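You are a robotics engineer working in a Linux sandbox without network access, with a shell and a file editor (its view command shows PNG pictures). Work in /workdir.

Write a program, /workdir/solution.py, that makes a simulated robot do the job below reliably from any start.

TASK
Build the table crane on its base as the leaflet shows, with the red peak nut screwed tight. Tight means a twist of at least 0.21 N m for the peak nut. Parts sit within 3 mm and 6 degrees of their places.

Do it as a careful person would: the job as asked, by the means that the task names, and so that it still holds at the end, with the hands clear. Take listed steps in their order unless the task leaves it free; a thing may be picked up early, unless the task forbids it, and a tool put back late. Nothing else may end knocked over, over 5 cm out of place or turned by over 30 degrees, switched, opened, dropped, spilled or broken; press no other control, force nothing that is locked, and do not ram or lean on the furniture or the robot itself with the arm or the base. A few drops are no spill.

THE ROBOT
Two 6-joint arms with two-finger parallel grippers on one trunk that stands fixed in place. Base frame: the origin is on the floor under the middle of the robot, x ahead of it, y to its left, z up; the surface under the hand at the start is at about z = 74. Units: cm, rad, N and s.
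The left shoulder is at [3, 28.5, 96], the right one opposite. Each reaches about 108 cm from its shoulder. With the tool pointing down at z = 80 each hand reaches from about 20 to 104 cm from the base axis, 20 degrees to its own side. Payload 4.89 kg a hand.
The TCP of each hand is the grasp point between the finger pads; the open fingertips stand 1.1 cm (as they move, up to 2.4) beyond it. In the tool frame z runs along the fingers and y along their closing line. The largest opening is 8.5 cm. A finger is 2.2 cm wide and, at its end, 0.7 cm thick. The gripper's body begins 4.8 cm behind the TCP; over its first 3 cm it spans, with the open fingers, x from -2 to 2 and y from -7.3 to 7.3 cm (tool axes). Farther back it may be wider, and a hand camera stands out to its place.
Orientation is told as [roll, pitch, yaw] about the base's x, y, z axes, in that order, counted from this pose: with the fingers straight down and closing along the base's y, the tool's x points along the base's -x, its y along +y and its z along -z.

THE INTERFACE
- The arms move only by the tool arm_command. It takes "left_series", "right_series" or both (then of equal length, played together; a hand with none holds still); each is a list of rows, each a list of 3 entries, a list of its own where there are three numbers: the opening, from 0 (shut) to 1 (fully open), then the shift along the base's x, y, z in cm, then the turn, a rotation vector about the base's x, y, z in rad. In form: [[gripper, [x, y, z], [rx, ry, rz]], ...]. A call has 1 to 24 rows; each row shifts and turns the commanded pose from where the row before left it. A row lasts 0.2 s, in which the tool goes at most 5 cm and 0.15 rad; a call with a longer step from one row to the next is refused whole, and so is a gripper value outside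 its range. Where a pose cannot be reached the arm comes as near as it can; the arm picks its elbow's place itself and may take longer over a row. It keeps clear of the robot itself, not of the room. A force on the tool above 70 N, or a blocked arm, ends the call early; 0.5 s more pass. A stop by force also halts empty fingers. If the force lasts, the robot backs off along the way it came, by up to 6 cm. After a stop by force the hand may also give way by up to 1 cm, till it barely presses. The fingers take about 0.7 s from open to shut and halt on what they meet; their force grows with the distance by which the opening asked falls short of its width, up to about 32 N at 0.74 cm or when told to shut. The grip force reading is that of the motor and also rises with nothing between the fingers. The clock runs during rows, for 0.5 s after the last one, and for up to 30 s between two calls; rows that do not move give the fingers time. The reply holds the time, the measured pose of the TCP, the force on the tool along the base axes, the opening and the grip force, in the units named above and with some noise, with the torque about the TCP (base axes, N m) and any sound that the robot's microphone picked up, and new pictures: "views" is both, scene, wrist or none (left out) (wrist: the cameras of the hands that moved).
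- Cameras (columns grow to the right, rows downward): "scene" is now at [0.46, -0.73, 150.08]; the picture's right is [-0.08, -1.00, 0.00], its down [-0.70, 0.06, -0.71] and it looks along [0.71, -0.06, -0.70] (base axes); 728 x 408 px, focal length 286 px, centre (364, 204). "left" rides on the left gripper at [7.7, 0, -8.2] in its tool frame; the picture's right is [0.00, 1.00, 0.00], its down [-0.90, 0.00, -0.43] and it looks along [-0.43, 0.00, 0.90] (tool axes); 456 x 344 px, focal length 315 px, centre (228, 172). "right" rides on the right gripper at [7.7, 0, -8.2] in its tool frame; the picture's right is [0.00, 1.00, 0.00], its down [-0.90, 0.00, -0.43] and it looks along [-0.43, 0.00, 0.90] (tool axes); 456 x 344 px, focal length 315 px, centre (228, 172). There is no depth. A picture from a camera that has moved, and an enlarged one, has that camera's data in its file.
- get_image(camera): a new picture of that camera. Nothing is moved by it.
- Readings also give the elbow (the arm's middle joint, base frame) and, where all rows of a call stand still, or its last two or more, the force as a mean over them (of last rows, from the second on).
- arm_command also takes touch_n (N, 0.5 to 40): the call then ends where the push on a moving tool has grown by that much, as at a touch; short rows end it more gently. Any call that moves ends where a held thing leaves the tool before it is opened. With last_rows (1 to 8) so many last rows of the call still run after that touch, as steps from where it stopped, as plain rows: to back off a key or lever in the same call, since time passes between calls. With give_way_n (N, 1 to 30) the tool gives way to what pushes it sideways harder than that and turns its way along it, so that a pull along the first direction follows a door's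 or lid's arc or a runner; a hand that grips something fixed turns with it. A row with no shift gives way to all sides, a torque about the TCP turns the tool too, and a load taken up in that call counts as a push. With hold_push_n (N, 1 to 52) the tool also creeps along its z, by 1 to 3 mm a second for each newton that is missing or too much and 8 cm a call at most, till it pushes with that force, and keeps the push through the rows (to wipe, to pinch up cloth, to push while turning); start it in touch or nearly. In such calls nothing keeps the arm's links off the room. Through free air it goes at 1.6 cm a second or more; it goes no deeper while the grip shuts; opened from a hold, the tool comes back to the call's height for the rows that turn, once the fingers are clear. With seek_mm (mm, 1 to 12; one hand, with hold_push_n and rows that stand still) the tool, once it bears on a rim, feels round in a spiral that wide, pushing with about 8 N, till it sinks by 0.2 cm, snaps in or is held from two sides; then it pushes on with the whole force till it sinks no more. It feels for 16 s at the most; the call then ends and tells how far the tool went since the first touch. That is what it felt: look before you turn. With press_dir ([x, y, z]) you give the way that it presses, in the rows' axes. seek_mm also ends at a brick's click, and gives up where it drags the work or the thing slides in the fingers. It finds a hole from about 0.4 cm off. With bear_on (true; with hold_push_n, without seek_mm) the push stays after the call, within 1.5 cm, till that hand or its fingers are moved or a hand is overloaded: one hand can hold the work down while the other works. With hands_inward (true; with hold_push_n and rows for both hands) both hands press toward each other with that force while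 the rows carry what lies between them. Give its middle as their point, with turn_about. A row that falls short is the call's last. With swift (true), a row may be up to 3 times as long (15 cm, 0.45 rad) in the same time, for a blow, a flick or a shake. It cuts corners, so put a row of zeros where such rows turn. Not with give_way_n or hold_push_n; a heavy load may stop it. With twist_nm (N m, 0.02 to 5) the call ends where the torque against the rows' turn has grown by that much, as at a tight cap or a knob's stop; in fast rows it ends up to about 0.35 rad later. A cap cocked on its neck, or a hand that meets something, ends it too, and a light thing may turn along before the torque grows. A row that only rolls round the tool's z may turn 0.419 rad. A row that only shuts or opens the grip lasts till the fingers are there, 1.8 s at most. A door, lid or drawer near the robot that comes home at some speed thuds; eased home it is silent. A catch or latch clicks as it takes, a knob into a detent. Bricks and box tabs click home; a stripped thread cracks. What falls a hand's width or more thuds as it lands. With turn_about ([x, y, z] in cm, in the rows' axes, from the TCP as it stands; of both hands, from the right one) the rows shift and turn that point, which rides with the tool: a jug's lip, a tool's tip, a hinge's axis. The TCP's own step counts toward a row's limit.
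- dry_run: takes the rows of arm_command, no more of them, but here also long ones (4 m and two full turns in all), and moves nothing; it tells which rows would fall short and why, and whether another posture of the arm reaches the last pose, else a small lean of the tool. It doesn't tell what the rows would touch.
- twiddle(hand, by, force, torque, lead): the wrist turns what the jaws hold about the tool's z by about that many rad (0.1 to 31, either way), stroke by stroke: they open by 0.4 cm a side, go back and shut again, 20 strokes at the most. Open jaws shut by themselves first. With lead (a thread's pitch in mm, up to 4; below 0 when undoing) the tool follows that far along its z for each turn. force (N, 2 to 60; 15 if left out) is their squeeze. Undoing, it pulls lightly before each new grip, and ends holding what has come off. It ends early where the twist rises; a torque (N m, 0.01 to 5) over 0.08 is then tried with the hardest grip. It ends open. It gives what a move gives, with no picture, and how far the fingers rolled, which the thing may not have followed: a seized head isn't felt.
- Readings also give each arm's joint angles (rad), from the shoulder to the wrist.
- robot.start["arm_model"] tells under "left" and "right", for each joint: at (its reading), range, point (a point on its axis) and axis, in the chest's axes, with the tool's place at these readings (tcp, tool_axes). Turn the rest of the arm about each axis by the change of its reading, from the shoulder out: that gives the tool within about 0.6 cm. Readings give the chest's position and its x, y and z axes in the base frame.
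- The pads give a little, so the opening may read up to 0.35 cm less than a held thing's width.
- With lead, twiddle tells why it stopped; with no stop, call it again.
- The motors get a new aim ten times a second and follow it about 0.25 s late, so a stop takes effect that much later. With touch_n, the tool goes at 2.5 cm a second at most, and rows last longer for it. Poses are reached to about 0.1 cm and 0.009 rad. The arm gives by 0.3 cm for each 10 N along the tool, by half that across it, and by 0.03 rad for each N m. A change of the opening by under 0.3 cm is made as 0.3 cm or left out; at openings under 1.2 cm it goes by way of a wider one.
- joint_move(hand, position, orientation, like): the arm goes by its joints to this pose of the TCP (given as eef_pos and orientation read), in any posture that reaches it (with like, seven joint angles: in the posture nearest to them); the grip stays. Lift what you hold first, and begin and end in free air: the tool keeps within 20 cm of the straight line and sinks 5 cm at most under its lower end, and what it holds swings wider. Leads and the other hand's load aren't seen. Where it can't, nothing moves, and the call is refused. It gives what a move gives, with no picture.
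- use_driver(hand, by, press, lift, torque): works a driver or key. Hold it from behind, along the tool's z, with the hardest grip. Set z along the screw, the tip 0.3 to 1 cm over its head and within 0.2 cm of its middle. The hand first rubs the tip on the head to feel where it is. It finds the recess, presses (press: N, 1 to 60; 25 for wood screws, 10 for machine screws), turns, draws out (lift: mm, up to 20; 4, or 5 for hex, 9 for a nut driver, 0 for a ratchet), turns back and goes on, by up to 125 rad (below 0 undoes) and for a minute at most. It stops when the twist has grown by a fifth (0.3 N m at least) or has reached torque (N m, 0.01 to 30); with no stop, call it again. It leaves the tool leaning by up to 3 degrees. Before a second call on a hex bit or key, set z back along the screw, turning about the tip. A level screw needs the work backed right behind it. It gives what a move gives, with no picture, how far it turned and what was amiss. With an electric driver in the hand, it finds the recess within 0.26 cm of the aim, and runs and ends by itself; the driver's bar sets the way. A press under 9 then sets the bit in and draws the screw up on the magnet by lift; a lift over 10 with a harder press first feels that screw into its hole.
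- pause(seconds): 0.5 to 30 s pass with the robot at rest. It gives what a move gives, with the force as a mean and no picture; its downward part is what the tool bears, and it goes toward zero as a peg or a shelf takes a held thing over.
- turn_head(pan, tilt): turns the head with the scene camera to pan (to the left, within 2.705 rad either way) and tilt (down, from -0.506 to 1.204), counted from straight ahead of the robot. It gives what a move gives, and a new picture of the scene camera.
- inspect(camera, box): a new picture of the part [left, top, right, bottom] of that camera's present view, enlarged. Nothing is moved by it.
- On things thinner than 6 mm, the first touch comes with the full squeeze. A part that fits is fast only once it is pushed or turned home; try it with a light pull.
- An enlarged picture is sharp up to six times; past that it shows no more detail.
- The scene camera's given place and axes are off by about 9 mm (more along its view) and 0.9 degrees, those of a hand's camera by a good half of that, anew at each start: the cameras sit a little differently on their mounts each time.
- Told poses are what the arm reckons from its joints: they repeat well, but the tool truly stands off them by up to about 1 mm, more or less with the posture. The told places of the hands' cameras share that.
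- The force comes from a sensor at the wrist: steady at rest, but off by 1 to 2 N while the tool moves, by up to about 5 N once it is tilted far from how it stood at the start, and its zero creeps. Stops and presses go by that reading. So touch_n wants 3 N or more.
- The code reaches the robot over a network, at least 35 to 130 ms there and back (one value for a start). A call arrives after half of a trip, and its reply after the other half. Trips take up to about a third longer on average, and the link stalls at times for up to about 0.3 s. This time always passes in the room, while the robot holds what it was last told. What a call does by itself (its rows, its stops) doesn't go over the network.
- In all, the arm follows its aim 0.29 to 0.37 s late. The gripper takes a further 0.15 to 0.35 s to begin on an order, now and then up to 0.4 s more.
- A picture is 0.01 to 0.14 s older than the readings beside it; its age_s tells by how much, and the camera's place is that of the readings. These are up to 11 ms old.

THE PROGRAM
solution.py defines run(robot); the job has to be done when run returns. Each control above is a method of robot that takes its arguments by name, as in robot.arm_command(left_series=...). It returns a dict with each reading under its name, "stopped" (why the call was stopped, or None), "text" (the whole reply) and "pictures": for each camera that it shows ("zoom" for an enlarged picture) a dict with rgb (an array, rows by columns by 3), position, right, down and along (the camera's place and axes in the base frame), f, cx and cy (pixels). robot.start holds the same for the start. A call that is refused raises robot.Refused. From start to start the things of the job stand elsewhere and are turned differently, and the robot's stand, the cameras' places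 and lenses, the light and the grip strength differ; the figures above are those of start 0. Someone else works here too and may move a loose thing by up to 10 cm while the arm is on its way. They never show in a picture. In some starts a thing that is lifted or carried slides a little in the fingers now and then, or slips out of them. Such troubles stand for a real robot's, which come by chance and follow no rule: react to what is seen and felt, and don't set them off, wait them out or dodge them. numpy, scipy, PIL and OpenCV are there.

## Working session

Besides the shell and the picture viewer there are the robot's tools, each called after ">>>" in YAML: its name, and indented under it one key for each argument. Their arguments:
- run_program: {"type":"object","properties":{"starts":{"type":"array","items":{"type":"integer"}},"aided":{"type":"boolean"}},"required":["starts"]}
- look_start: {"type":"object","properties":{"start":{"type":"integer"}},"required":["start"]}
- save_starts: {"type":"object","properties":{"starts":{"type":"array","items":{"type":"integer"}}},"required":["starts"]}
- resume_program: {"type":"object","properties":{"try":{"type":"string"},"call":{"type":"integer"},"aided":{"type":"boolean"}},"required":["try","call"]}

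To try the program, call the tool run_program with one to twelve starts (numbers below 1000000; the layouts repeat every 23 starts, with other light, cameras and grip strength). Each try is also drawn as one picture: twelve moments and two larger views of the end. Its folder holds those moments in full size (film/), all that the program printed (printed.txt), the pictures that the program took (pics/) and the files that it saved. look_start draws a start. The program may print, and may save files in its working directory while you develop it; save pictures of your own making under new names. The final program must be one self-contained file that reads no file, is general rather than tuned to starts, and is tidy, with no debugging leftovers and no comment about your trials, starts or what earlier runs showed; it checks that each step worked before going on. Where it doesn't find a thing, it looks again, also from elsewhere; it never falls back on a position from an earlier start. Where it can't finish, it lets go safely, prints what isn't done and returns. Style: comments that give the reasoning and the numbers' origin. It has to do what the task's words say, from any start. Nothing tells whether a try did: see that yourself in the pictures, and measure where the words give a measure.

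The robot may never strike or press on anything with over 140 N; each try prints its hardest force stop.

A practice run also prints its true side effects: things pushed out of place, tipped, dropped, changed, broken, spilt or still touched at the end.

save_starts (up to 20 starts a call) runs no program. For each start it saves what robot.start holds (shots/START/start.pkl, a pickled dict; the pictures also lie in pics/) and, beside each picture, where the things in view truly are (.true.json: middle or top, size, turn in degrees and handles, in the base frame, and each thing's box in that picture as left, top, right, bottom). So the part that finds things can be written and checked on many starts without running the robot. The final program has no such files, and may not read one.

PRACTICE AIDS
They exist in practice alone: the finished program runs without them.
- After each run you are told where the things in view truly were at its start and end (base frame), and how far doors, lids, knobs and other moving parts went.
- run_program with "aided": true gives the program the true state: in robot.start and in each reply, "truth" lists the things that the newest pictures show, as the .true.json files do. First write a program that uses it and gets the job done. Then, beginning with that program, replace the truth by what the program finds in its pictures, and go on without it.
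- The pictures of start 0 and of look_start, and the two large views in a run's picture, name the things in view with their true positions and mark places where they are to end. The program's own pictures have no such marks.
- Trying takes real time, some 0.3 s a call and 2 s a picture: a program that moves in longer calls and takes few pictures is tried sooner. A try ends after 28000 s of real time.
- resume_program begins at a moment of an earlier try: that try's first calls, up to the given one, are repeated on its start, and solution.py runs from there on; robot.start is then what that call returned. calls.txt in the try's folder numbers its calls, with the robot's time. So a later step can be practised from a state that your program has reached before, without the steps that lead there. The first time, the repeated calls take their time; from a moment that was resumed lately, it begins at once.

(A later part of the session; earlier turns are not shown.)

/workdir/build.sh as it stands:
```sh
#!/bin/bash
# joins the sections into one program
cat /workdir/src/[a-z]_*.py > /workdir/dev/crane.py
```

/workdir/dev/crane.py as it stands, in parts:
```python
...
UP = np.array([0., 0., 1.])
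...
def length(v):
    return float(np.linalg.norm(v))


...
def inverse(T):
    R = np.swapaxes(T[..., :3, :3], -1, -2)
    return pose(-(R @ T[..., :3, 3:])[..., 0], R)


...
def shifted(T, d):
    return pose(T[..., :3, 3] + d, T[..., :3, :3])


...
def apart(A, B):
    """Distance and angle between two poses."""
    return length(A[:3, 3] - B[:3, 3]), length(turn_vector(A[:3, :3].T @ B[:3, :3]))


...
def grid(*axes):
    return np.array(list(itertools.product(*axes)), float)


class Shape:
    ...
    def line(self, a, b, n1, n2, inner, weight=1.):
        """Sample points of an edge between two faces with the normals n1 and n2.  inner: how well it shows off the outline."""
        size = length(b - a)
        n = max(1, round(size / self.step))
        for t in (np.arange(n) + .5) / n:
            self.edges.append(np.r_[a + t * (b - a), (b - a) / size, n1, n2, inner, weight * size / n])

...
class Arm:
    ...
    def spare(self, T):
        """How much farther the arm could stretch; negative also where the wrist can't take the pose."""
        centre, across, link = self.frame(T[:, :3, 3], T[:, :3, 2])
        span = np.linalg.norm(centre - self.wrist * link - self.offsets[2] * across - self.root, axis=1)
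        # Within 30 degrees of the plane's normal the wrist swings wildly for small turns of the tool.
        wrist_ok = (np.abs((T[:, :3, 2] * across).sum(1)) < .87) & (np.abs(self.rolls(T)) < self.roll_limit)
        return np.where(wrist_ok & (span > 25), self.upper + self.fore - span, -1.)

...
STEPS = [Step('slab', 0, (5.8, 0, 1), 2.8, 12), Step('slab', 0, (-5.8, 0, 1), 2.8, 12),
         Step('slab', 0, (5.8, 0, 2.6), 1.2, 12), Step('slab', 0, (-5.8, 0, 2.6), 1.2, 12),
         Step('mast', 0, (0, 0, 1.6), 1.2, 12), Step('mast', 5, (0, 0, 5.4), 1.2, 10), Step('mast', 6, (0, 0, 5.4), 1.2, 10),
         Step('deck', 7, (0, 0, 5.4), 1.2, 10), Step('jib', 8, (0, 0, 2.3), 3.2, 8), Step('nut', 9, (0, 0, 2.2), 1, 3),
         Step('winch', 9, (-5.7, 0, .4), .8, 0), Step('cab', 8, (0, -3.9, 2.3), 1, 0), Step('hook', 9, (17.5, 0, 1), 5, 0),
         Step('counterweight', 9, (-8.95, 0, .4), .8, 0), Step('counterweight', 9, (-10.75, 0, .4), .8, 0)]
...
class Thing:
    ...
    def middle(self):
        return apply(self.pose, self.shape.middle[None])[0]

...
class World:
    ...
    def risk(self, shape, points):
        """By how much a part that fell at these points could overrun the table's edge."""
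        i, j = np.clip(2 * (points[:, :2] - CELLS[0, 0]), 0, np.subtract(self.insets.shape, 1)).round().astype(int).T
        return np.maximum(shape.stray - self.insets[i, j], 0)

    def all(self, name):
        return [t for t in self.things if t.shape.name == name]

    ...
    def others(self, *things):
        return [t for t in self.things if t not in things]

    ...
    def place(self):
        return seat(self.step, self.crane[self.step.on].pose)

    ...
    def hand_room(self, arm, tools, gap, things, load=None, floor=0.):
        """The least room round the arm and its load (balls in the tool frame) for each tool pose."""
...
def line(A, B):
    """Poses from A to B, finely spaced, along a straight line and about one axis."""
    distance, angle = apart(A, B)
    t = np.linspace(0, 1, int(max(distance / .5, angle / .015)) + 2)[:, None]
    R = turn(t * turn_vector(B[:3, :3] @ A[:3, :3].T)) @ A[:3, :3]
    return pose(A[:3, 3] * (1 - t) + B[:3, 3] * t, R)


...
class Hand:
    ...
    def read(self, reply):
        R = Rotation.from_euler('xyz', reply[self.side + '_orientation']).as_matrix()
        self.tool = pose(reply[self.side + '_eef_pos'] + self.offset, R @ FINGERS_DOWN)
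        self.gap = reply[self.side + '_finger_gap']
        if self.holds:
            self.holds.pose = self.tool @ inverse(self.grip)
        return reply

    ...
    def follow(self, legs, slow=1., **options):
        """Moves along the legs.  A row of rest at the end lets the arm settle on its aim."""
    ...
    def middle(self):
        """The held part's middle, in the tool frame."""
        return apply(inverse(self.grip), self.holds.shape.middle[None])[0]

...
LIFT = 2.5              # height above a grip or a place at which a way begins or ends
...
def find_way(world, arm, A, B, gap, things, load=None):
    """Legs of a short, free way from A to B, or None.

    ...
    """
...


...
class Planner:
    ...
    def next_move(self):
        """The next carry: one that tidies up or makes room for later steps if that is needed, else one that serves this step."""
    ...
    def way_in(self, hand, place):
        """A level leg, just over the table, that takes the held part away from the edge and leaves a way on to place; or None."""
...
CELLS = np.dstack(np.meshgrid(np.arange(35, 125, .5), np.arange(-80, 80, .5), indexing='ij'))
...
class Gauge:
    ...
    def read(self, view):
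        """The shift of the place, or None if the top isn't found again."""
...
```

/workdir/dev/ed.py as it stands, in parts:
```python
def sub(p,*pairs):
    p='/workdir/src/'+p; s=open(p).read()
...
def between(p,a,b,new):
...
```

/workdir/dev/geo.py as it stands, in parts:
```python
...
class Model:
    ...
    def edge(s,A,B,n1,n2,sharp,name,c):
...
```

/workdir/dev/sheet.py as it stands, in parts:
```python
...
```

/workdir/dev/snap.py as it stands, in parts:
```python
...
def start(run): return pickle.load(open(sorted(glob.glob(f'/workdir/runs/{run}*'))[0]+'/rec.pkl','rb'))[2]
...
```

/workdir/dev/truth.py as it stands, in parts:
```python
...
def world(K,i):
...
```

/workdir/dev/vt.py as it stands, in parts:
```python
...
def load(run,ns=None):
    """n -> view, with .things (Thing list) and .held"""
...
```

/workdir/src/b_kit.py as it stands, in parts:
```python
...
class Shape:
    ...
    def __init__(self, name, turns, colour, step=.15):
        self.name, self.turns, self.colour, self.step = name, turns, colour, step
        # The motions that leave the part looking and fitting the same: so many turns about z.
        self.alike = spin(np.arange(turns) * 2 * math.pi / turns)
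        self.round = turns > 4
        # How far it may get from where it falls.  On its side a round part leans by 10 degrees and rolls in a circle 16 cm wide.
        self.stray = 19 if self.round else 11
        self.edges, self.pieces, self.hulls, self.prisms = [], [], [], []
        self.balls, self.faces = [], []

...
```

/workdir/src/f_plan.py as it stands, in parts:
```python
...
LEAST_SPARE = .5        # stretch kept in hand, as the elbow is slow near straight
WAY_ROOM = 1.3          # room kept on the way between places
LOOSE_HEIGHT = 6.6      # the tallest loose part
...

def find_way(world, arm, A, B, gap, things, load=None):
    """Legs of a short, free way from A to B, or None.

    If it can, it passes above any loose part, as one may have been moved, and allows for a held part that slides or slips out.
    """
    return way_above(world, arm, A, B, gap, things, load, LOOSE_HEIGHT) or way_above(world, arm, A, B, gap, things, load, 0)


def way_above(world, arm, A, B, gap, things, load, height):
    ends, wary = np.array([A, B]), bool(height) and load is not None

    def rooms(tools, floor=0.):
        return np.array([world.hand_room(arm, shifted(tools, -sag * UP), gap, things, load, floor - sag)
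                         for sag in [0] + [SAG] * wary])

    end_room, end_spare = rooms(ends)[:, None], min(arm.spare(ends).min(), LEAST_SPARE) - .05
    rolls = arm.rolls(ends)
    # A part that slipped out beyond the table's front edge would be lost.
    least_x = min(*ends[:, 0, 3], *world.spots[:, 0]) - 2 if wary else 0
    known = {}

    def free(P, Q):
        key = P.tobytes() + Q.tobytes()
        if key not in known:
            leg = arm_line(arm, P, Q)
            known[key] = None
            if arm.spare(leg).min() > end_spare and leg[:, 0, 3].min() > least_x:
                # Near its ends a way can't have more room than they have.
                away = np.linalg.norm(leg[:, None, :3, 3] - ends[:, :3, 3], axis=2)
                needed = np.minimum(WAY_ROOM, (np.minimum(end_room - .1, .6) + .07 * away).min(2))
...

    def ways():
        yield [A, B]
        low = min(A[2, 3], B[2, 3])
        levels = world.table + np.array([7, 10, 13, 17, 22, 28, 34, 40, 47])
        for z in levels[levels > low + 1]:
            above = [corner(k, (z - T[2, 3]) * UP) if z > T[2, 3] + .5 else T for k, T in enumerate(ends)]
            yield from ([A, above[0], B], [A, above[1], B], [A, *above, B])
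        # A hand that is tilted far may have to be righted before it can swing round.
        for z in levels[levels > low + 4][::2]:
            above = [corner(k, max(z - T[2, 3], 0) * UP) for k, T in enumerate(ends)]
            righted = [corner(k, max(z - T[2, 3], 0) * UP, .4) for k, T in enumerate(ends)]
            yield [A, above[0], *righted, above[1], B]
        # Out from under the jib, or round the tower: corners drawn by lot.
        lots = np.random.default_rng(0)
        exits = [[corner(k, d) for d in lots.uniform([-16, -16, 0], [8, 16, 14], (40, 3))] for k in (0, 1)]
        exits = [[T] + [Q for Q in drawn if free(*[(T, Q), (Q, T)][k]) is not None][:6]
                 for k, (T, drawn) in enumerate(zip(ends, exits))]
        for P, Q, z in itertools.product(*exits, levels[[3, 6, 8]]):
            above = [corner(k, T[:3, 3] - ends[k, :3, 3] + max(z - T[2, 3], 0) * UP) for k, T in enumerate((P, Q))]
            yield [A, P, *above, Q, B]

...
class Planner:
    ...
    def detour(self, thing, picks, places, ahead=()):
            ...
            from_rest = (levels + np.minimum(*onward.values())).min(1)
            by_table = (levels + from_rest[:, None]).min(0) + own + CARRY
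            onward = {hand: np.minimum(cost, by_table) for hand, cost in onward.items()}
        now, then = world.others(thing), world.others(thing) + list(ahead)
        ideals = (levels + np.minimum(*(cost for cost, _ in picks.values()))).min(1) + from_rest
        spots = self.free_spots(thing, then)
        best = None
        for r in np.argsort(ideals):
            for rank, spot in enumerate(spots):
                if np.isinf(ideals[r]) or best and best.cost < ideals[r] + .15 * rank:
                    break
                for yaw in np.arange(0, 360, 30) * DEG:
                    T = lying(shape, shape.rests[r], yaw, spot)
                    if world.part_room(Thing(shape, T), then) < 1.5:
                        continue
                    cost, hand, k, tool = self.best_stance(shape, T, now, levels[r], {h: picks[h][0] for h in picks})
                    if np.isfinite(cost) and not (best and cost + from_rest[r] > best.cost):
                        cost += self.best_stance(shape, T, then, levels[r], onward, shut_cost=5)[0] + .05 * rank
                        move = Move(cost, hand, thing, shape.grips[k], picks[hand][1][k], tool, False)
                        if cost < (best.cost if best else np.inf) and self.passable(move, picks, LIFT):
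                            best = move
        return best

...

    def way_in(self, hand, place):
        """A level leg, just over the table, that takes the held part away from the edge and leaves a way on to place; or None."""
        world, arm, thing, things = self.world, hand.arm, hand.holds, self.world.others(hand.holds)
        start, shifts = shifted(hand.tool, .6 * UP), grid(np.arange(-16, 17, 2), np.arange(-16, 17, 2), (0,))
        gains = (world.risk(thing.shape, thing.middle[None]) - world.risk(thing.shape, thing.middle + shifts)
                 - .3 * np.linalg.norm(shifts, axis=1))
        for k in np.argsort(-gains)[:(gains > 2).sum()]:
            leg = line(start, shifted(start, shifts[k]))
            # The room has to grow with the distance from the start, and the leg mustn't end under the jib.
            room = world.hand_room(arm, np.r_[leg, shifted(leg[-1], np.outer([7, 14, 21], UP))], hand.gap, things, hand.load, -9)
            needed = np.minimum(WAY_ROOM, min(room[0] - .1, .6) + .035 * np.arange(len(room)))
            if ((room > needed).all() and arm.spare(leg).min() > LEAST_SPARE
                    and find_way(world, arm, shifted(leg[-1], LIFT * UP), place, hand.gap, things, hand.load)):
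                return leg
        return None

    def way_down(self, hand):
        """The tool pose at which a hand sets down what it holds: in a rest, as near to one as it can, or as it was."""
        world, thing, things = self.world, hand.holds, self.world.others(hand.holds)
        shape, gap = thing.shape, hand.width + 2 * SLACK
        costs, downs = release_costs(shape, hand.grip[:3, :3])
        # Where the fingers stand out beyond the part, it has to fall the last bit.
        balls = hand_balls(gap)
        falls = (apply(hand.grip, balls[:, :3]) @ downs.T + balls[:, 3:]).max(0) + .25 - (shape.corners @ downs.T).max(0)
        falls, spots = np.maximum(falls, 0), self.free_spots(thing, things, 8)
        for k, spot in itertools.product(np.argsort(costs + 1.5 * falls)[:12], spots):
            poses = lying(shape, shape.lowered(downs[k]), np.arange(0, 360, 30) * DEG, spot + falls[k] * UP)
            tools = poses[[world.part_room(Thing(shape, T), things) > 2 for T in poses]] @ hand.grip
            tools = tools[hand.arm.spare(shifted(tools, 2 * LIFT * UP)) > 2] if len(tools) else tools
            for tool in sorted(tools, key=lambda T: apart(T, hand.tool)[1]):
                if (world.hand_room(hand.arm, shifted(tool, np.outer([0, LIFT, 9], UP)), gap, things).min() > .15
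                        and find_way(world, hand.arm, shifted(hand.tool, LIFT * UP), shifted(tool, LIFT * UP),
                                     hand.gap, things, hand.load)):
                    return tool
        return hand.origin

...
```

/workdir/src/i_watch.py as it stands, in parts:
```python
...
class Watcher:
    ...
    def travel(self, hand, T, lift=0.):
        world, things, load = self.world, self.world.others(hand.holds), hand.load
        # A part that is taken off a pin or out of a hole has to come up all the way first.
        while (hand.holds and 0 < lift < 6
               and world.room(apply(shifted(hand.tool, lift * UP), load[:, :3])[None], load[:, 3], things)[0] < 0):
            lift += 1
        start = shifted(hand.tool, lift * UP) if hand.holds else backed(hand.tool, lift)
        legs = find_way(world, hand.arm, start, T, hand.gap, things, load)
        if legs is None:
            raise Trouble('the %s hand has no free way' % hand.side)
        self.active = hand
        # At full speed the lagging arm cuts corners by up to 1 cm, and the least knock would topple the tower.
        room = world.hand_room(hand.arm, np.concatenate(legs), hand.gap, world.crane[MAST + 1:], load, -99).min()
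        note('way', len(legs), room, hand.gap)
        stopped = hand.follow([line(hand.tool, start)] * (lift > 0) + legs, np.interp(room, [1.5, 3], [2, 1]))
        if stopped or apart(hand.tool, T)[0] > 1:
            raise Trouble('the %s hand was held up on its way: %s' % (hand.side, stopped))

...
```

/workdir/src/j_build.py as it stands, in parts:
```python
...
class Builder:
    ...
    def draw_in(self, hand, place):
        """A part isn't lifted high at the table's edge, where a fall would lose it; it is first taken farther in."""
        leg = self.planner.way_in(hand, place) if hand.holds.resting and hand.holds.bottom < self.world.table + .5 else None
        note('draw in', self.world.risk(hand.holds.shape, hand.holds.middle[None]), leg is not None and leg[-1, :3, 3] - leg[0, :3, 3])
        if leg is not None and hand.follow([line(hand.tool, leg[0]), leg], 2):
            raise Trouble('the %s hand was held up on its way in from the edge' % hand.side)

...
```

View /workdir/pics/o.png

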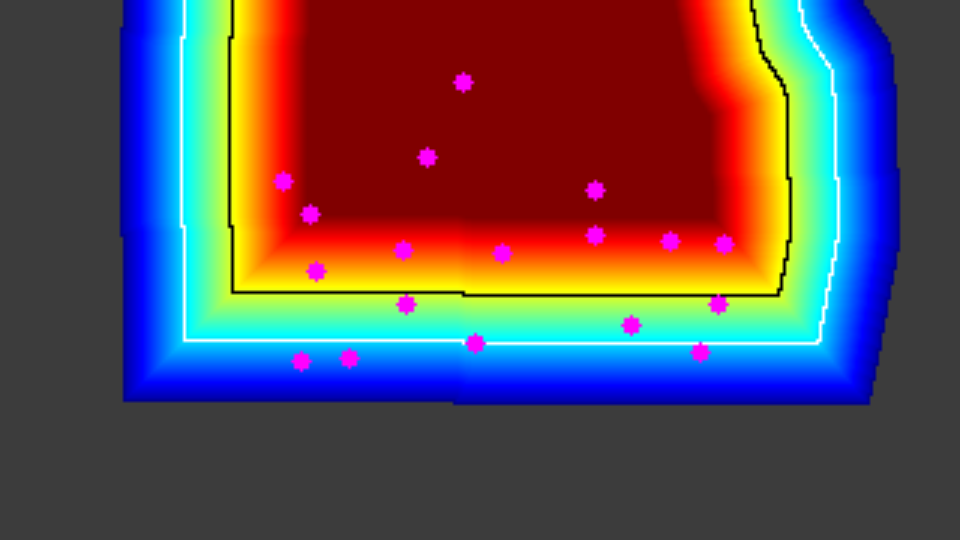

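```bash
cd /workdir/dev && cat > expo.py <<'E'
"""offline run of the planner, with the chance that a round part that slips on a carry leaves the table"""
from vt import *
class FR: start=pickle.load(open('/workdir/shots/0/start.pkl','rb'))
H=[Hand(FR,h) for h in('left','right')]
rng=np.random.default_rng(0); N=4000; A=rng.uniform(0,6.28,N); B=rng.normal(size=N); ARC=rng.uniform(1.5,7,N); S=rng.choice([-1,1],N)
ts=np.linspace(0,1,20)[:,None]*ARC*S; EXC=(8*(np.cos(A+ts)-np.cos(A))).max(0)
def loss(d,h): return (EXC+B*(2+.15*h)>d).mean()
def inset(p): return np.minimum(p[...,0]-58,60-np.abs(p[...,1]))
def sim(w,tag):
    P=Planner(w,H); w.insets=inset(CELLS); inner=(w.insets>9)&(np.abs(CELLS-[70,0])<[21,45]).all(2); w.spots=CELLS[::4,::4][inner[::4,::4]]
    o=[]; t0=time.time(); n=0; total=0
    while len(w.crane)<16 and n<40:
        n+=1
        try: m=P.next_move()
        except Trouble as e: o.append('FAIL '+str(e)); break
        t=m.thing; nm=t.shape.name; arm=m.hand.arm; rise=STEPS[len(w.crane)-1].depth+1 if m.final else LIFT; old=t.middle; d=''
        if t.shape.round and m.place is not None:
            h=m.hand; keep=h.tool,h.gap; h.tool,h.gap,h.holds,h.grip=m.pick,m.grip.width,t,m.grip.tool
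            leg=P.way_in(h,shifted(m.place,rise*UP)) if t.bottom<74.5 else None; S0=m.pick if leg is None else leg[-1]
            way=find_way(w,arm,shifted(S0,LIFT*UP),shifted(m.place,(rise+4*m.final)*UP),h.gap,w.others(t),h.load) or find_way(w,arm,shifted(S0,LIFT*UP),shifted(m.place,rise*UP),h.gap,w.others(t),h.load)
            (h.tool,h.gap),h.holds=keep,None
            p=np.concatenate([line(S0,shifted(S0,LIFT*UP))]+(way or []))[:,:3,3]; s=np.r_[0,np.cumsum(np.linalg.norm(np.diff(p,axis=0),axis=1))]
            at=np.linspace(2,45,15); q=np.array([np.interp(at,s,p[:,k]) for k in range(3)]).T
            r=np.mean([loss(inset(x),x[2]-76) for x in q])
            total+=r; d=' in%s r%.2f'%('' if leg is None else (leg[-1,:2,3]-leg[0,:2,3]).round().astype(int),r)
        t.pose=m.place@inverse(m.grip.tool)
        if m.final: w.crane.append(t)
        if t.shape.round or not m.final: o.append('%s%s%s(%.1f)%s>%s%s;'%('*'*(not m.final),m.hand.side[0].upper(),nm[:4],m.cost,old[:2].round().astype(int),t.middle[:2].round().astype(int),d))
    print(tag,'n=%d %.0fs RISK %.2f:'%(n,time.time()-t0,total),*o,flush=True)
if __name__=='__main__':
    for i in map(int,sys.argv[1:]): sim(truth.world(K,i),i)
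E
cd /workdir && ./build.sh; cd dev; python - <<'E'
from expo import *
print([(d,round(loss(d,3),2),round(loss(d,25),2)) for d in (6,9,12,15,18,21,24)])
E
(timeout 550 python expo.py 0 1 2 3 4 5 6 7 8 9 10 > /tmp/e0a.txt 2>&1 & timeout 550 python expo.py 11 12 13 14 15 16 17 18 19 20 22 > /tmp/e0b.txt 2>&1; wait); cat /tmp/e0a.txt /tmp/e0b.txt
```

```text
[(6, np.float64(0.52), np.float64(0.54)), (9, np.float64(0.41), np.float64(0.41)), (12, np.float64(0.28), np.float64(0.28)), (15, np.float64(0.14), np.float64(0.19)), (18, np.float64(0.03), np.float64(0.11)), (21, np.float64(0.0), np.float64(0.05)), (24, np.float64(0.0), np.float64(0.02))]
0 n=17 29s RISK 0.17: *Rnut(4.9)[ 81 -24]>[ 77 -26] in r0.01; *Rnut(1.9)[ 77 -26]>[ 77 -26] in r0.04; Rnut(0.1)[ 77 -26]>[72 -7] in r0.12; Lhook(2.2)[ 87 -18]>[57  2] in r0.00;
1 n=18 35s RISK 0.22: *Rhook(1.9)[ 87 -23]>[ 77 -22] in r0.01; *Rnut(2.3)[ 77 -30]>[ 73 -44] in r0.10; Rnut(0.2)[ 73 -44]>[82 -7] in[4 4] r0.04; Rhook(1.5)[ 77 -22]>[79 11] in r0.06; *Lcoun(1.0)[89  6]>[73 22];
2 n=19 35s RISK 0.40: *Rjib(1.4)[93 -6]>[69 38]; *Rnut(1.9)[ 66 -36]>[ 75 -42] in[ 8 -2] r0.11; Rnut(0.3)[ 75 -42]>[81 -1] in r0.08; *Rhook(1.5)[ 92 -39]>[ 75 -44] in r0.06; Rhook(1.4)[ 75 -44]>[79 16] in r0.14; *Lcoun(1.7)[100  16]>[73 28];
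3 n=18 37s RISK 0.54: *Rbase(0.0)[83 -4]>[81 -4]; *Rnut(1.8)[ 66 -37]>[ 75 -42] in r0.15; Rnut(0.2)[ 75 -42]>[81 -4] in r0.08; Lhook(1.4)[68  1]>[79 13] in r0.31; *Lcoun(1.6)[83 13]>[71 24];
4 n=17 27s RISK 0.26: *Rjib(1.7)[95  2]>[75 36]; *Rnut(2.6)[ 85 -39]>[ 75 -42] in r0.06; Rnut(0.1)[ 75 -42]>[77 -7] in r0.10; Rhook(1.5)[ 68 -22]>[85  9] in[8 0] r0.10;
5 n=18 29s RISK 0.42: *Lnut(4.8)[81  1]>[79 16] in r0.00; *Lnut(1.8)[79 16]>[77 20] in r0.03; Lnut(0.2)[77 20]>[66 -2] in r0.17; *Rhook(1.5)[ 85 -19]>[ 77 -42] in r0.02; Rhook(1.4)[ 77 -42]>[65 15] in r0.20;
6 n=18 36s RISK 0.30: *Rnut(5.1)[86  3]>[ 77 -34] in r0.02; *Rnut(1.8)[ 77 -34]>[ 77 -34] in r0.04; Rnut(0.2)[ 77 -34]>[73  4] in r0.08; *Rhook(1.8)[ 75 -13]>[ 77 -36] in r0.05; Rhook(1.4)[ 77 -36]>[73 21] in r0.12;
7 n=16 22s RISK 0.64: *Lnut(1.9)[ 68 -20]>[ 75 -30] in[6 0] r0.10; Rnut(0.2)[ 75 -30]>[78 -8] in r0.10; Lhook(1.4)[ 67 -13]>[78 10] in r0.44;
11 n=17 29s RISK 0.32: *Rnut(4.8)[ 69 -40]>[ 73 -44] in[8 0] r0.14; *Rnut(1.8)[ 73 -44]>[ 85 -24] in r0.05; Rnut(0.2)[ 85 -24]>[78 -3] in r0.02; Rhook(1.6)[ 66 -34]>[80 14] in[12  0] r0.10;
12 n=18 27s RISK 0.57: *Rnut(4.7)[ 81 -35]>[ 77 -38] in r0.02; *Rnut(1.8)[ 77 -38]>[ 77 -38] in r0.04; Rnut(0.2)[ 77 -38]>[77  4] in r0.06; *Rhook(1.4)[65  0]>[ 77 -40] in r0.31; Rhook(1.4)[ 77 -40]>[76 22] in r0.14;
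13 n=17 25s RISK 0.26: *Ljib(0.6)[94  7]>[69 44]; *Rnut(2.0)[ 91 -38]>[ 77 -42] in r0.02; Rnut(0.2)[ 77 -42]>[76 -5] in r0.08; Rhook(1.6)[ 60 -43]>[76 12] in[16  2] r0.16;
14 n=17 35s RISK 0.25: *Rnut(2.6)[ 68 -31]>[ 77 -12] in[10  0] r0.02; Lnut(0.2)[ 77 -12]>[80 11] in r0.10; *Rcab(0.5)[ 98 -17]>[ 75 -12]; Lhook(1.5)[63  3]>[81 28] in[ 14 -10] r0.14;
15 n=18 38s RISK 0.33: *Rnut(5.0)[ 84 -11]>[ 73 -44] in r0.04; *Ljib(0.6)[94  3]>[89 44]; *Rnut(2.8)[ 73 -44]>[ 77 -40] in[4 4] r0.04; Rnut(1.1)[ 77 -40]>[79  5] in r0.06; Lhook(1.4)[62 -9]>[77 22] in[14 -4] r0.20;
16 n=17 34s RISK 0.19: *Rnut(2.3)[ 68 -26]>[ 85 -42] in[8 0] r0.06; Rnut(0.2)[ 85 -42]>[76  2] in r0.04; *Rhook(2.1)[ 81 -21]>[ 77 -40] in r0.02; Rhook(1.5)[ 77 -40]>[74 19] in r0.08;
17 n=16 32s RISK 0.27: *Rnut(2.5)[ 76 -27]>[ 81 -28] in r0.00; Rnut(0.2)[ 81 -28]>[ 70 -10] in r0.10; Rhook(1.5)[ 92 -43]>[70  8] in r0.17;
18 n=18 34s RISK 0.21: *Lcoun(1.2)[100  -2]>[79 16]; *Rnut(2.2)[ 70 -35]>[ 73 -36] in[8 0] r0.11; Rnut(0.2)[ 73 -36]>[ 80 -13] in[4 0] r0.06; *Rhook(4.8)[ 99 -15]>[77 32] in r0.00; Lhook(1.3)[77 32]>[79  5] in r0.04;
19 n=17 26s RISK 0.34: *Rnut(4.8)[ 88 -22]>[ 75 -42] in r0.03; *Rnut(1.8)[ 75 -42]>[ 75 -42] in r0.11; Rnut(0.2)[ 75 -42]>[78 -4] in r0.09; Rhook(1.5)[ 62 -11]>[79 13] in[ 12 -10] r0.11;
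20 n=18 33s RISK 0.23: *Rbase(0.0)[84 -5]>[82 -5]; *Rnut(5.6)[ 97 -36]>[ 77 -32] in r0.01; *Rnut(1.8)[ 77 -32]>[ 77 -32] in r0.04; Rnut(0.2)[ 77 -32]>[82 -5] in r0.05; Rhook(2.4)[ 85 -46]>[82 12] in r0.13;
22 n=18 49s RISK 0.99: *Rjib(1.3)[94 -1]>[89 -2]; *Rnut(2.7)[ 61 -34]>[69  0] in r0.61; Rnut(0.2)[69  0]>[ 73 -30] in r0.30; *Lhook(2.2)[ 82 -19]>[83 22] in r0.00; Lhook(1.3)[83 22]>[ 70 -13] in r0.07;
```

```bash
cd /workdir && cat dev/ed.py | head -20; python - <<'E'
import sys; sys.path.insert(0,'dev')
from ed import sub
sub('b_kit.py',("self.stray = 19 if self.round else 11","self.stray = 23 if self.round else 11"))
sub('f_plan.py',("""            for rank, spot in enumerate(spots):
                if np.isinf(ideals[r]) or best and best.cost < ideals[r] + .15 * rank:
                    break
""","""            for rank, spot in enumerate(spots):
                if np.isinf(ideals[r]) or best and best.cost < ideals[r] + .15 * rank:
                    break
                due = .05 * rank + .15 * world.risk(shape, spot[None])[0]
"""),("shut_cost=5)[0] + .05 * rank","shut_cost=5)[0] + due"))
E
./build.sh; cd dev; (timeout 550 python expo.py 0 1 2 3 4 5 6 7 > /tmp/e1a.txt 2>&1 & timeout 550 python expo.py 11 12 13 14 15 16 17 18 19 20 22 > /tmp/e1b.txt 2>&1; wait); cat /tmp/e1a.txt /tmp/e1b.txt
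```

```text
def sub(p,*pairs):
    p='/workdir/src/'+p; s=open(p).read()
    for a,b in pairs:
        assert s.count(a)==1,(p,a,s.count(a)); s=s.replace(a,b)
    open(p,'w').write(s)
def between(p,a,b,new):
    p='/workdir/src/'+p; s=open(p).read()
    i=s.index(a); j=s.index(b,i) if b else len(s)
    open(p,'w').write(s[:i]+new+s[j:])
0 n=17 31s RISK 0.13: *Rnut(5.0)[ 81 -24]>[81  8] in r0.04; *Lnut(1.8)[81  8]>[81  8] in r0.00; Lnut(0.1)[81  8]>[72 -7] in r0.09; Lhook(2.2)[ 87 -18]>[57  2] in r0.00;
1 n=19 52s RISK 0.34: *Rhook(2.0)[ 87 -23]>[ 81 -26] in r0.00; *Rnut(2.9)[ 77 -30]>[ 77 -32] in r0.04; Rnut(0.2)[ 77 -32]>[82 -7] in r0.04; *Rhook(2.0)[ 81 -26]>[ 83 -26] in r0.00; Rhook(1.6)[ 83 -26]>[79 11] in r0.26; *Lcoun(1.0)[89  6]>[73 22];
2 n=19 41s RISK 0.33: *Rjib(1.4)[93 -6]>[69 38]; *Rnut(2.3)[ 66 -36]>[81 30] in[ 8 -2] r0.24; Lnut(0.5)[81 30]>[81 -1] in r0.02; *Rhook(1.8)[ 92 -39]>[ 81 -22] in r0.00; Lhook(1.5)[ 81 -22]>[79 16] in r0.06; *Lcoun(1.7)[100  16]>[73 28];
3 n=18 43s RISK 0.47: *Rbase(0.0)[83 -4]>[81 -4]; *Rnut(2.3)[ 66 -37]>[ 79 -24] in r0.13; Rnut(0.2)[ 79 -24]>[81 -4] in r0.03; Lhook(1.4)[68  1]>[79 13] in r0.31; *Lcoun(1.6)[83 13]>[71 24];
4 n=17 27s RISK 0.20: *Rjib(1.7)[95  2]>[75 36]; *Rnut(3.5)[ 85 -39]>[ 75 -42] in r0.06; Rnut(0.1)[ 75 -42]>[77 -7] in r0.10; Rhook(1.5)[ 68 -22]>[85  9] in[ 12 -14] r0.04;
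5 n=18 31s RISK 0.16: *Lnut(4.9)[81  1]>[85  2] in r0.00; *Rnut(2.0)[85  2]>[85  2] in r0.00; Lnut(0.2)[85  2]>[66 -2] in r0.14; *Rhook(1.5)[ 85 -19]>[ 87 -10] in r0.00; Lhook(1.5)[ 87 -10]>[65 15] in r0.02;
6 n=18 34s RISK 0.13: *Rnut(5.1)[86  3]>[ 81 -36] in r0.01; *Rnut(1.8)[ 81 -36]>[ 81 -36] in r0.00; Rnut(0.2)[ 81 -36]>[73  4] in r0.04; *Rhook(1.9)[ 75 -13]>[ 81 -38] in[6 0] r0.00; Rhook(1.4)[ 81 -38]>[73 21] in r0.09;
7 n=16 26s RISK 0.47: *Rnut(2.5)[ 68 -20]>[ 81 -28] in[14 -4] r0.00; Rnut(0.2)[ 81 -28]>[78 -8] in r0.03; Lhook(1.4)[ 67 -13]>[78 10] in r0.44;
11 n=17 29s RISK 0.08: *Rnut(5.0)[ 69 -40]>[ 89 -18] in[8 0] r0.02; *Rnut(1.8)[ 89 -18]>[ 85 -24] in r0.00; Rnut(0.2)[ 85 -24]>[78 -3] in r0.02; Rhook(1.6)[ 66 -34]>[80 14] in[16  2] r0.04;
12 n=18 34s RISK 0.48: *Rnut(5.2)[ 81 -35]>[ 79 -40] in r0.00; *Rnut(2.2)[ 79 -40]>[ 79 -40] in r0.01; Rnut(0.2)[ 79 -40]>[77  4] in r0.04; *Lhook(1.5)[65  0]>[87 32] in r0.39; Lhook(1.4)[87 32]>[76 22] in r0.04;
13 n=17 28s RISK 0.20: *Ljib(0.6)[94  7]>[69 44]; *Rnut(2.0)[ 91 -38]>[ 89 -20] in r0.00; Rnut(0.2)[ 89 -20]>[76 -5] in r0.04; Rhook(1.6)[ 60 -43]>[76 12] in[16  2] r0.16;
14 n=17 38s RISK 0.31: *Rnut(3.5)[ 68 -31]>[ 75 -14] in[14  0] r0.02; Lnut(0.2)[ 75 -14]>[80 11] in r0.12; *Rcab(0.5)[ 98 -17]>[ 75 -12]; Lhook(1.5)[63  3]>[81 28] in[ 16 -10] r0.16;
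15 n=18 37s RISK 0.23: *Rnut(6.1)[ 84 -11]>[ 77 -28] in r0.01; *Ljib(0.7)[94  3]>[89 44]; *Rnut(2.9)[ 77 -28]>[ 81 -36] in[4 0] r0.00; Rnut(1.1)[ 81 -36]>[79  5] in r0.02; Lhook(1.4)[62 -9]>[77 22] in[14 -4] r0.20;
16 n=17 31s RISK 0.03: *Rnut(2.3)[ 68 -26]>[ 81 -36] in[12 -8] r0.00; Rnut(0.2)[ 81 -36]>[76  2] in r0.03; *Rhook(2.3)[ 81 -21]>[ 89 -14] in r0.00; Rhook(1.7)[ 89 -14]>[74 19] in r0.01;
17 n=16 32s RISK 0.13: *Rnut(2.5)[ 76 -27]>[ 81 -28] in[ 4 -2] r0.00; Rnut(0.2)[ 81 -28]>[ 70 -10] in r0.10; Rhook(1.5)[ 92 -43]>[70  8] in[0 6] r0.03;
18 n=18 44s RISK 0.13: *Lcoun(1.2)[100  -2]>[79 16]; *Rhook(4.8)[ 99 -15]>[79  8] in r0.00; *Rnut(3.0)[ 70 -35]>[ 79 -36] in[12 -2] r0.00; Rnut(0.2)[ 79 -36]>[ 80 -13] in r0.03; Rhook(1.8)[79  8]>[79  5] in r0.09;
19 n=17 29s RISK 0.18: *Rnut(5.5)[ 88 -22]>[ 89 -20] in r0.00; *Rnut(3.2)[ 89 -20]>[ 75 -42] in r0.03; Rnut(0.2)[ 75 -42]>[78 -4] in[4 4] r0.04; Rhook(1.5)[ 62 -11]>[79 13] in[ 12 -10] r0.11;
20 n=18 37s RISK 0.17: *Rbase(0.0)[84 -5]>[82 -5]; *Rnut(5.9)[ 97 -36]>[ 79 -30] in r0.00; *Rnut(2.1)[ 79 -30]>[ 79 -30] in r0.01; Rnut(0.2)[ 79 -30]>[82 -5] in r0.03; Rhook(2.4)[ 85 -46]>[82 12] in r0.13;
22 n=18 45s RISK 0.46: *Rjib(1.3)[94 -1]>[89 -2]; *Rnut(2.9)[ 61 -34]>[ 89 -12] in r0.33; Rnut(0.2)[ 89 -12]>[ 73 -30] in r0.06; *Lhook(2.2)[ 82 -19]>[83 22] in r0.00; Lhook(1.3)[83 22]>[ 70 -13] in r0.07;
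```

```bash
cd /workdir && python - <<'E'
import sys; sys.path.insert(0,'dev')
from ed import sub,between
sub('f_plan.py',
("def find_way(world, arm, A, B, gap, things, load=None):","def find_way(world, arm, A, B, gap, things, load=None, shape=None):"),
("""allows for a held part that slides or slips out.
    \"\"\"
    return way_above(world, arm, A, B, gap, things, load, LOOSE_HEIGHT) or way_above(world, arm, A, B, gap, things, load, 0)
""","""allows for a held part that slides or slips out.
    shape: of a held part that could roll away; the way then bends in from the table's edge.
    \"\"\"
    task = world, arm, A, B, gap, things, load, shape
    return way_above(*task, LOOSE_HEIGHT) or way_above(*task, 0)
"""),
("def way_above(world, arm, A, B, gap, things, load, height):","def way_above(world, arm, A, B, gap, things, load, shape, height):"),
("""    def ways():
        yield [A, B]
        low = min(A[2, 3], B[2, 3])
        levels = world.table + np.array([7, 10, 13, 17, 22, 28, 34, 40, 47])
        for z in levels[levels > low + 1]:
            above = [corner(k, (z - T[2, 3]) * UP) if z > T[2, 3] + .5 else T for k, T in enumerate(ends)]
            yield from ([A, above[0], B], [A, above[1], B], [A, *above, B])
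""","""    def plain_ways(insets):
        yield [A, B]
        for z in levels[levels > low + 1]:
            corners = [[T] + [corner(k, [x, 0, max(z - T[2, 3], 0)]) for x in insets if x or z > T[2, 3] + .5]
                       for k, T in enumerate(ends)]
            yield from ([A, P, Q, B] for Q in corners[1] for P in corners[0])

    def exposure(stops):
        \"\"\"The way's length, with each centimetre counted by how likely a part that fell there would be lost.\"\"\"
        p = np.array(stops)[:, :3, 3]
        return sum(length(b - a) * (1.5 + world.risk(shape, np.linspace(a, b, 7)).mean()) for a, b in zip(p, p[1:]))

    def ways():
        yield from sorted(plain_ways((0, 7, 14)), key=exposure) if shape else plain_ways((0,))
"""),
("""    known = {}

    def free""","""    low, levels = min(ends[:, 2, 3]), world.table + np.array([7, 10, 13, 17, 22, 28, 34, 40, 47])
    known = {}

    def free"""))
between('f_plan.py',"    def way_in(self, hand, place):","    def way_down(self, hand):",'''    def way_in(self, hand, place):
        """Level legs, just over the table, that take the held part away from the edge and leave a way on to place; or None."""
        world, arm, thing, things = self.world, hand.arm, hand.holds, self.world.others(hand.holds)
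        start, shifts = shifted(hand.tool, .6 * UP), grid(np.arange(-9, 22, 3), np.arange(-24, 25, 3), (0,))
        # Straight in, or first along the edge to get past what is in the way.
        corners, shifts = np.r_[0 * shifts, shifts * [0, 1, 0]], np.r_[shifts, shifts]
        gains = (world.risk(thing.shape, thing.middle[None]) - world.risk(thing.shape, thing.middle + shifts)
                 - .2 * np.linalg.norm([corners, shifts - corners], axis=2).sum(0))
        for k in np.argsort(-gains, kind='stable')[:(gains > 1.5).sum()]:
            corner, end = shifted(start, corners[k]), shifted(start, shifts[k])
            legs = [line(P, Q) for P, Q in ((start, corner), (corner, end)) if apart(P, Q)[0] > 0]
            # The room has to grow with the distance from the start, and the legs mustn't end under the jib.
            tools = np.concatenate(legs + [shifted(end, np.outer([7, 14, 21], UP))])
            room = world.hand_room(arm, tools, hand.gap, things, hand.load, -9)
            needed = np.minimum(WAY_ROOM, min(room[0] - .1, .6) + .035 * np.arange(len(room)))
            if ((room > needed).all() and arm.spare(tools[:-3]).min() > LEAST_SPARE
                    and find_way(world, arm, shifted(end, LIFT * UP), place, hand.gap, things, hand.load)):
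                return legs
        return None

''')
sub('j_build.py',("""        leg = self.planner.way_in(hand, place) if""","""        legs = self.planner.way_in(hand, place) if"""),
("leg is not None and leg[-1, :3, 3] - leg[0, :3, 3])","legs and [leg[-1, :3, 3] - leg[0, :3, 3] for leg in legs])"),
("if leg is not None and hand.follow([line(hand.tool, leg[0]), leg], 2):","if legs and hand.follow([line(hand.tool, legs[0][0])] + legs, 2):"))
sub('i_watch.py',("legs = find_way(world, hand.arm, start, T, hand.gap, things, load)","""rolling = hand.holds.shape if hand.holds and hand.holds.shape.round else None
        legs = find_way(world, hand.arm, start, T, hand.gap, things, load, rolling)"""))
E
./build.sh; cd dev; python - <<'E'
s=open('expo.py').read()
s=s.replace("S0=m.pick if leg is None else leg[-1]","S0=m.pick if leg is None else leg[-1][-1]")
s=s.replace("h.gap,w.others(t),h.load)","h.gap,w.others(t),h.load,t.shape)")
s=s.replace("(leg[-1,:2,3]-leg[0,:2,3]).round().astype(int),r)","''.join(str((l[-1,:2,3]-l[0,:2,3]).round().astype(int)) for l in leg),r)+' %.0fs'%(time.time()-t2)+(' via '+''.join(str(l[-1,:3,3].round().astype(int)) for l in way) if r>.07 else '')")
s=s.replace("h=m.hand; keep","t2=time.time(); h=m.hand; keep")
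open('expo.py','w').write(s)
E
(timeout 570 python expo.py 0 1 2 3 4 5 6 7 22 > /tmp/e2a.txt 2>&1 & timeout 570 python expo.py 11 12 13 14 15 16 17 18 19 20 > /tmp/e2b.txt 2>&1; wait); cat /tmp/e2a.txt /tmp/e2b.txt
```

```text
0 n=17 32s RISK 0.09: *Rnut(5.0)[ 81 -24]>[81  8] in r0.04 2s; *Lnut(1.8)[81  8]>[81  8] in r0.00 0s; Lnut(0.1)[81  8]>[72 -7] in r0.04 0s; Lhook(2.2)[ 87 -18]>[57  2] in r0.00 1s;
1 n=19 52s RISK 0.31: *Rhook(2.0)[ 87 -23]>[ 81 -26] in r0.00 0s; *Rnut(2.9)[ 77 -30]>[ 77 -32] in r0.04 0s; Rnut(0.2)[ 77 -32]>[82 -7] in r0.01 0s; *Rhook(2.0)[ 81 -26]>[ 83 -26] in r0.00 0s; Rhook(1.6)[ 83 -26]>[79 11] in r0.26 1s via [ 68 -19  88][ 68 -19 108][ 79   9 108][ 79   9 108]; *Lcoun(1.0)[89  6]>[73 22];
2 n=19 39s RISK 0.24: *Rjib(1.4)[93 -6]>[69 38]; *Rnut(2.3)[ 66 -36]>[81 30] in[ 9 -3] r0.23 2s via [ 68 -40 108][ 79  28 108][80 29 79]; Lnut(0.5)[81 30]>[81 -1] in r0.00 0s; *Rhook(1.8)[ 92 -39]>[ 81 -22] in[3 3] r0.00 0s; Lhook(1.5)[ 81 -22]>[79 16] in r0.01 0s; *Lcoun(1.7)[100  16]>[73 28];
3 n=18 46s RISK 0.25: *Rbase(0.0)[83 -4]>[81 -4]; *Rnut(2.3)[ 66 -37]>[ 79 -24] in[ 0 -9][6 0] r0.02 1s; Rnut(0.2)[ 79 -24]>[81 -4] in r0.00 0s; Lhook(1.4)[68  1]>[79 13] in[3 0] r0.23 3s via [ 69   0 102][ 79  15 108]; *Lcoun(1.6)[83 13]>[71 24];
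4 n=17 29s RISK 0.07: *Rjib(1.7)[95  2]>[75 36]; *Rnut(3.5)[ 85 -39]>[ 75 -42] in r0.06 0s; Rnut(0.1)[ 75 -42]>[77 -7] in[3 3] r0.01 0s; Rhook(1.5)[ 68 -22]>[85  9] in[ 12 -15] r0.00 1s;
5 n=18 32s RISK 0.13: *Lnut(4.9)[81  1]>[85  2] in r0.00 0s; *Rnut(2.0)[85  2]>[85  2] in r0.00 0s; Lnut(0.2)[85  2]>[66 -2] in r0.10 0s via [84  3 96][ 79  -1 105][ 66  -2 105]; *Rhook(1.5)[ 85 -19]>[ 87 -10] in r0.00 0s; Lhook(1.5)[ 87 -10]>[65 15] in r0.03 0s;
6 n=18 35s RISK 0.06: *Rnut(5.1)[86  3]>[ 81 -36] in r0.00 0s; *Rnut(1.8)[ 81 -36]>[ 81 -36] in r0.00 0s; Rnut(0.2)[ 81 -36]>[73  4] in r0.00 0s; *Rhook(1.9)[ 75 -13]>[ 81 -38] in[6 0] r0.00 0s; Rhook(1.4)[ 81 -38]>[73 21] in r0.05 0s;
7 n=16 28s RISK 0.33: *Rnut(2.5)[ 68 -20]>[ 81 -28] in[15 -6] r0.00 0s; Rnut(0.2)[ 81 -28]>[78 -8] in r0.01 0s; Lhook(1.4)[ 67 -13]>[78 10] in r0.32 3s via [ 70 -12 108][ 86  11 108][ 78  11 108];
22 n=18 45s RISK 0.31: *Rjib(1.3)[94 -1]>[89 -2]; *Rnut(2.9)[ 61 -34]>[ 89 -12] in r0.26 2s via [ 67 -34  91][ 94 -14  91][ 88 -11  79]; Rnut(0.2)[ 89 -12]>[ 73 -30] in r0.04 0s; *Lhook(2.2)[ 82 -19]>[83 22] in r0.00 0s; Lhook(1.3)[83 22]>[ 70 -13] in r0.00 0s;
11 n=17 29s RISK 0.03: *Rnut(5.0)[ 69 -40]>[ 89 -18] in[9 0] r0.01 1s; *Rnut(1.8)[ 89 -18]>[ 85 -24] in r0.00 0s; Rnut(0.2)[ 85 -24]>[78 -3] in r0.02 0s; Rhook(1.6)[ 66 -34]>[80 14] in[15  3] r0.00 0s;
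12 n=18 36s RISK 0.45: *Rnut(5.2)[ 81 -35]>[ 79 -40] in r0.00 0s; *Rnut(2.2)[ 79 -40]>[ 79 -40] in[3 3] r0.01 0s; Rnut(0.2)[ 79 -40]>[77  4] in[3 3] r0.01 0s; *Lhook(1.5)[65  0]>[87 32] in r0.39 4s via [ 66   0 108][ 88  33 108][87 33 79]; Lhook(1.4)[87 32]>[76 22] in r0.03 0s;
13 n=17 27s RISK 0.03: *Ljib(0.6)[94  7]>[69 44]; *Rnut(2.0)[ 91 -38]>[ 89 -20] in r0.00 0s; Rnut(0.2)[ 89 -20]>[76 -5] in r0.03 0s; Rhook(1.6)[ 60 -43]>[76 12] in[21 18] r0.00 0s;
14 n=17 35s RISK 0.15: *Rnut(3.5)[ 68 -31]>[ 75 -14] in[15  0] r0.02 0s; Lnut(0.2)[ 75 -14]>[80 11] in[3 0] r0.05 1s; *Rcab(0.5)[ 98 -17]>[ 75 -12]; Lhook(1.5)[63  3]>[81 28] in[ 18 -12] r0.08 1s via [ 74  -8 108][ 90  30 108][ 81  29 108];
15 n=18 39s RISK 0.23: *Rnut(6.1)[ 84 -11]>[ 77 -28] in r0.00 0s; *Ljib(0.7)[94  3]>[89 44]; *Rnut(2.9)[ 77 -28]>[ 81 -36] in[6 0] r0.00 0s; Rnut(1.1)[ 81 -36]>[79  5] in r0.01 0s; Lhook(1.4)[62 -9]>[77 22] in[15 -3] r0.21 1s via [ 69  -9 114][ 91  23 114][ 77  23 108];
16 n=17 34s RISK 0.02: *Rnut(2.3)[ 68 -26]>[ 81 -36] in[12 -9] r0.00 0s; Rnut(0.2)[ 81 -36]>[76  2] in r0.01 0s; *Rhook(2.3)[ 81 -21]>[ 89 -14] in r0.00 0s; Rhook(1.7)[ 89 -14]>[74 19] in r0.00 0s;
17 n=16 33s RISK 0.02: *Rnut(2.5)[ 76 -27]>[ 81 -28] in[3 0] r0.00 0s; Rnut(0.2)[ 81 -28]>[ 70 -10] in r0.02 0s; Rhook(1.5)[ 92 -43]>[70  8] in[0 6] r0.00 0s;
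18 n=18 45s RISK 0.10: *Lcoun(1.2)[100  -2]>[79 16]; *Rhook(4.8)[ 99 -15]>[79  8] in r0.00 0s; *Rnut(3.0)[ 70 -35]>[ 79 -36] in[9 0] r0.00 0s; Rnut(0.2)[ 79 -36]>[ 80 -13] in r0.00 0s; Rhook(1.8)[79  8]>[79  5] in r0.09 1s via [75 17 87][ 75  17 108][ 79   4 108];
19 n=17 30s RISK 0.03: *Rnut(5.5)[ 88 -22]>[ 89 -20] in r0.00 0s; *Rnut(3.2)[ 89 -20]>[ 75 -42] in r0.00 0s; Rnut(0.2)[ 75 -42]>[78 -4] in[6 3] r0.01 0s; Rhook(1.5)[ 62 -11]>[79 13] in[  0 -24][18  0] r0.02 2s;
20 n=18 38s RISK 0.14: *Rbase(0.0)[84 -5]>[82 -5]; *Rnut(5.9)[ 97 -36]>[ 79 -30] in r0.00 0s; *Rnut(2.1)[ 79 -30]>[ 79 -30] in r0.01 0s; Rnut(0.2)[ 79 -30]>[82 -5] in r0.00 0s; Rhook(2.4)[ 85 -46]>[82 12] in r0.13 2s via [ 84 -44 114][ 84 -44 114][ 76   7 114][ 81  11 114][ 82  11 108];
```

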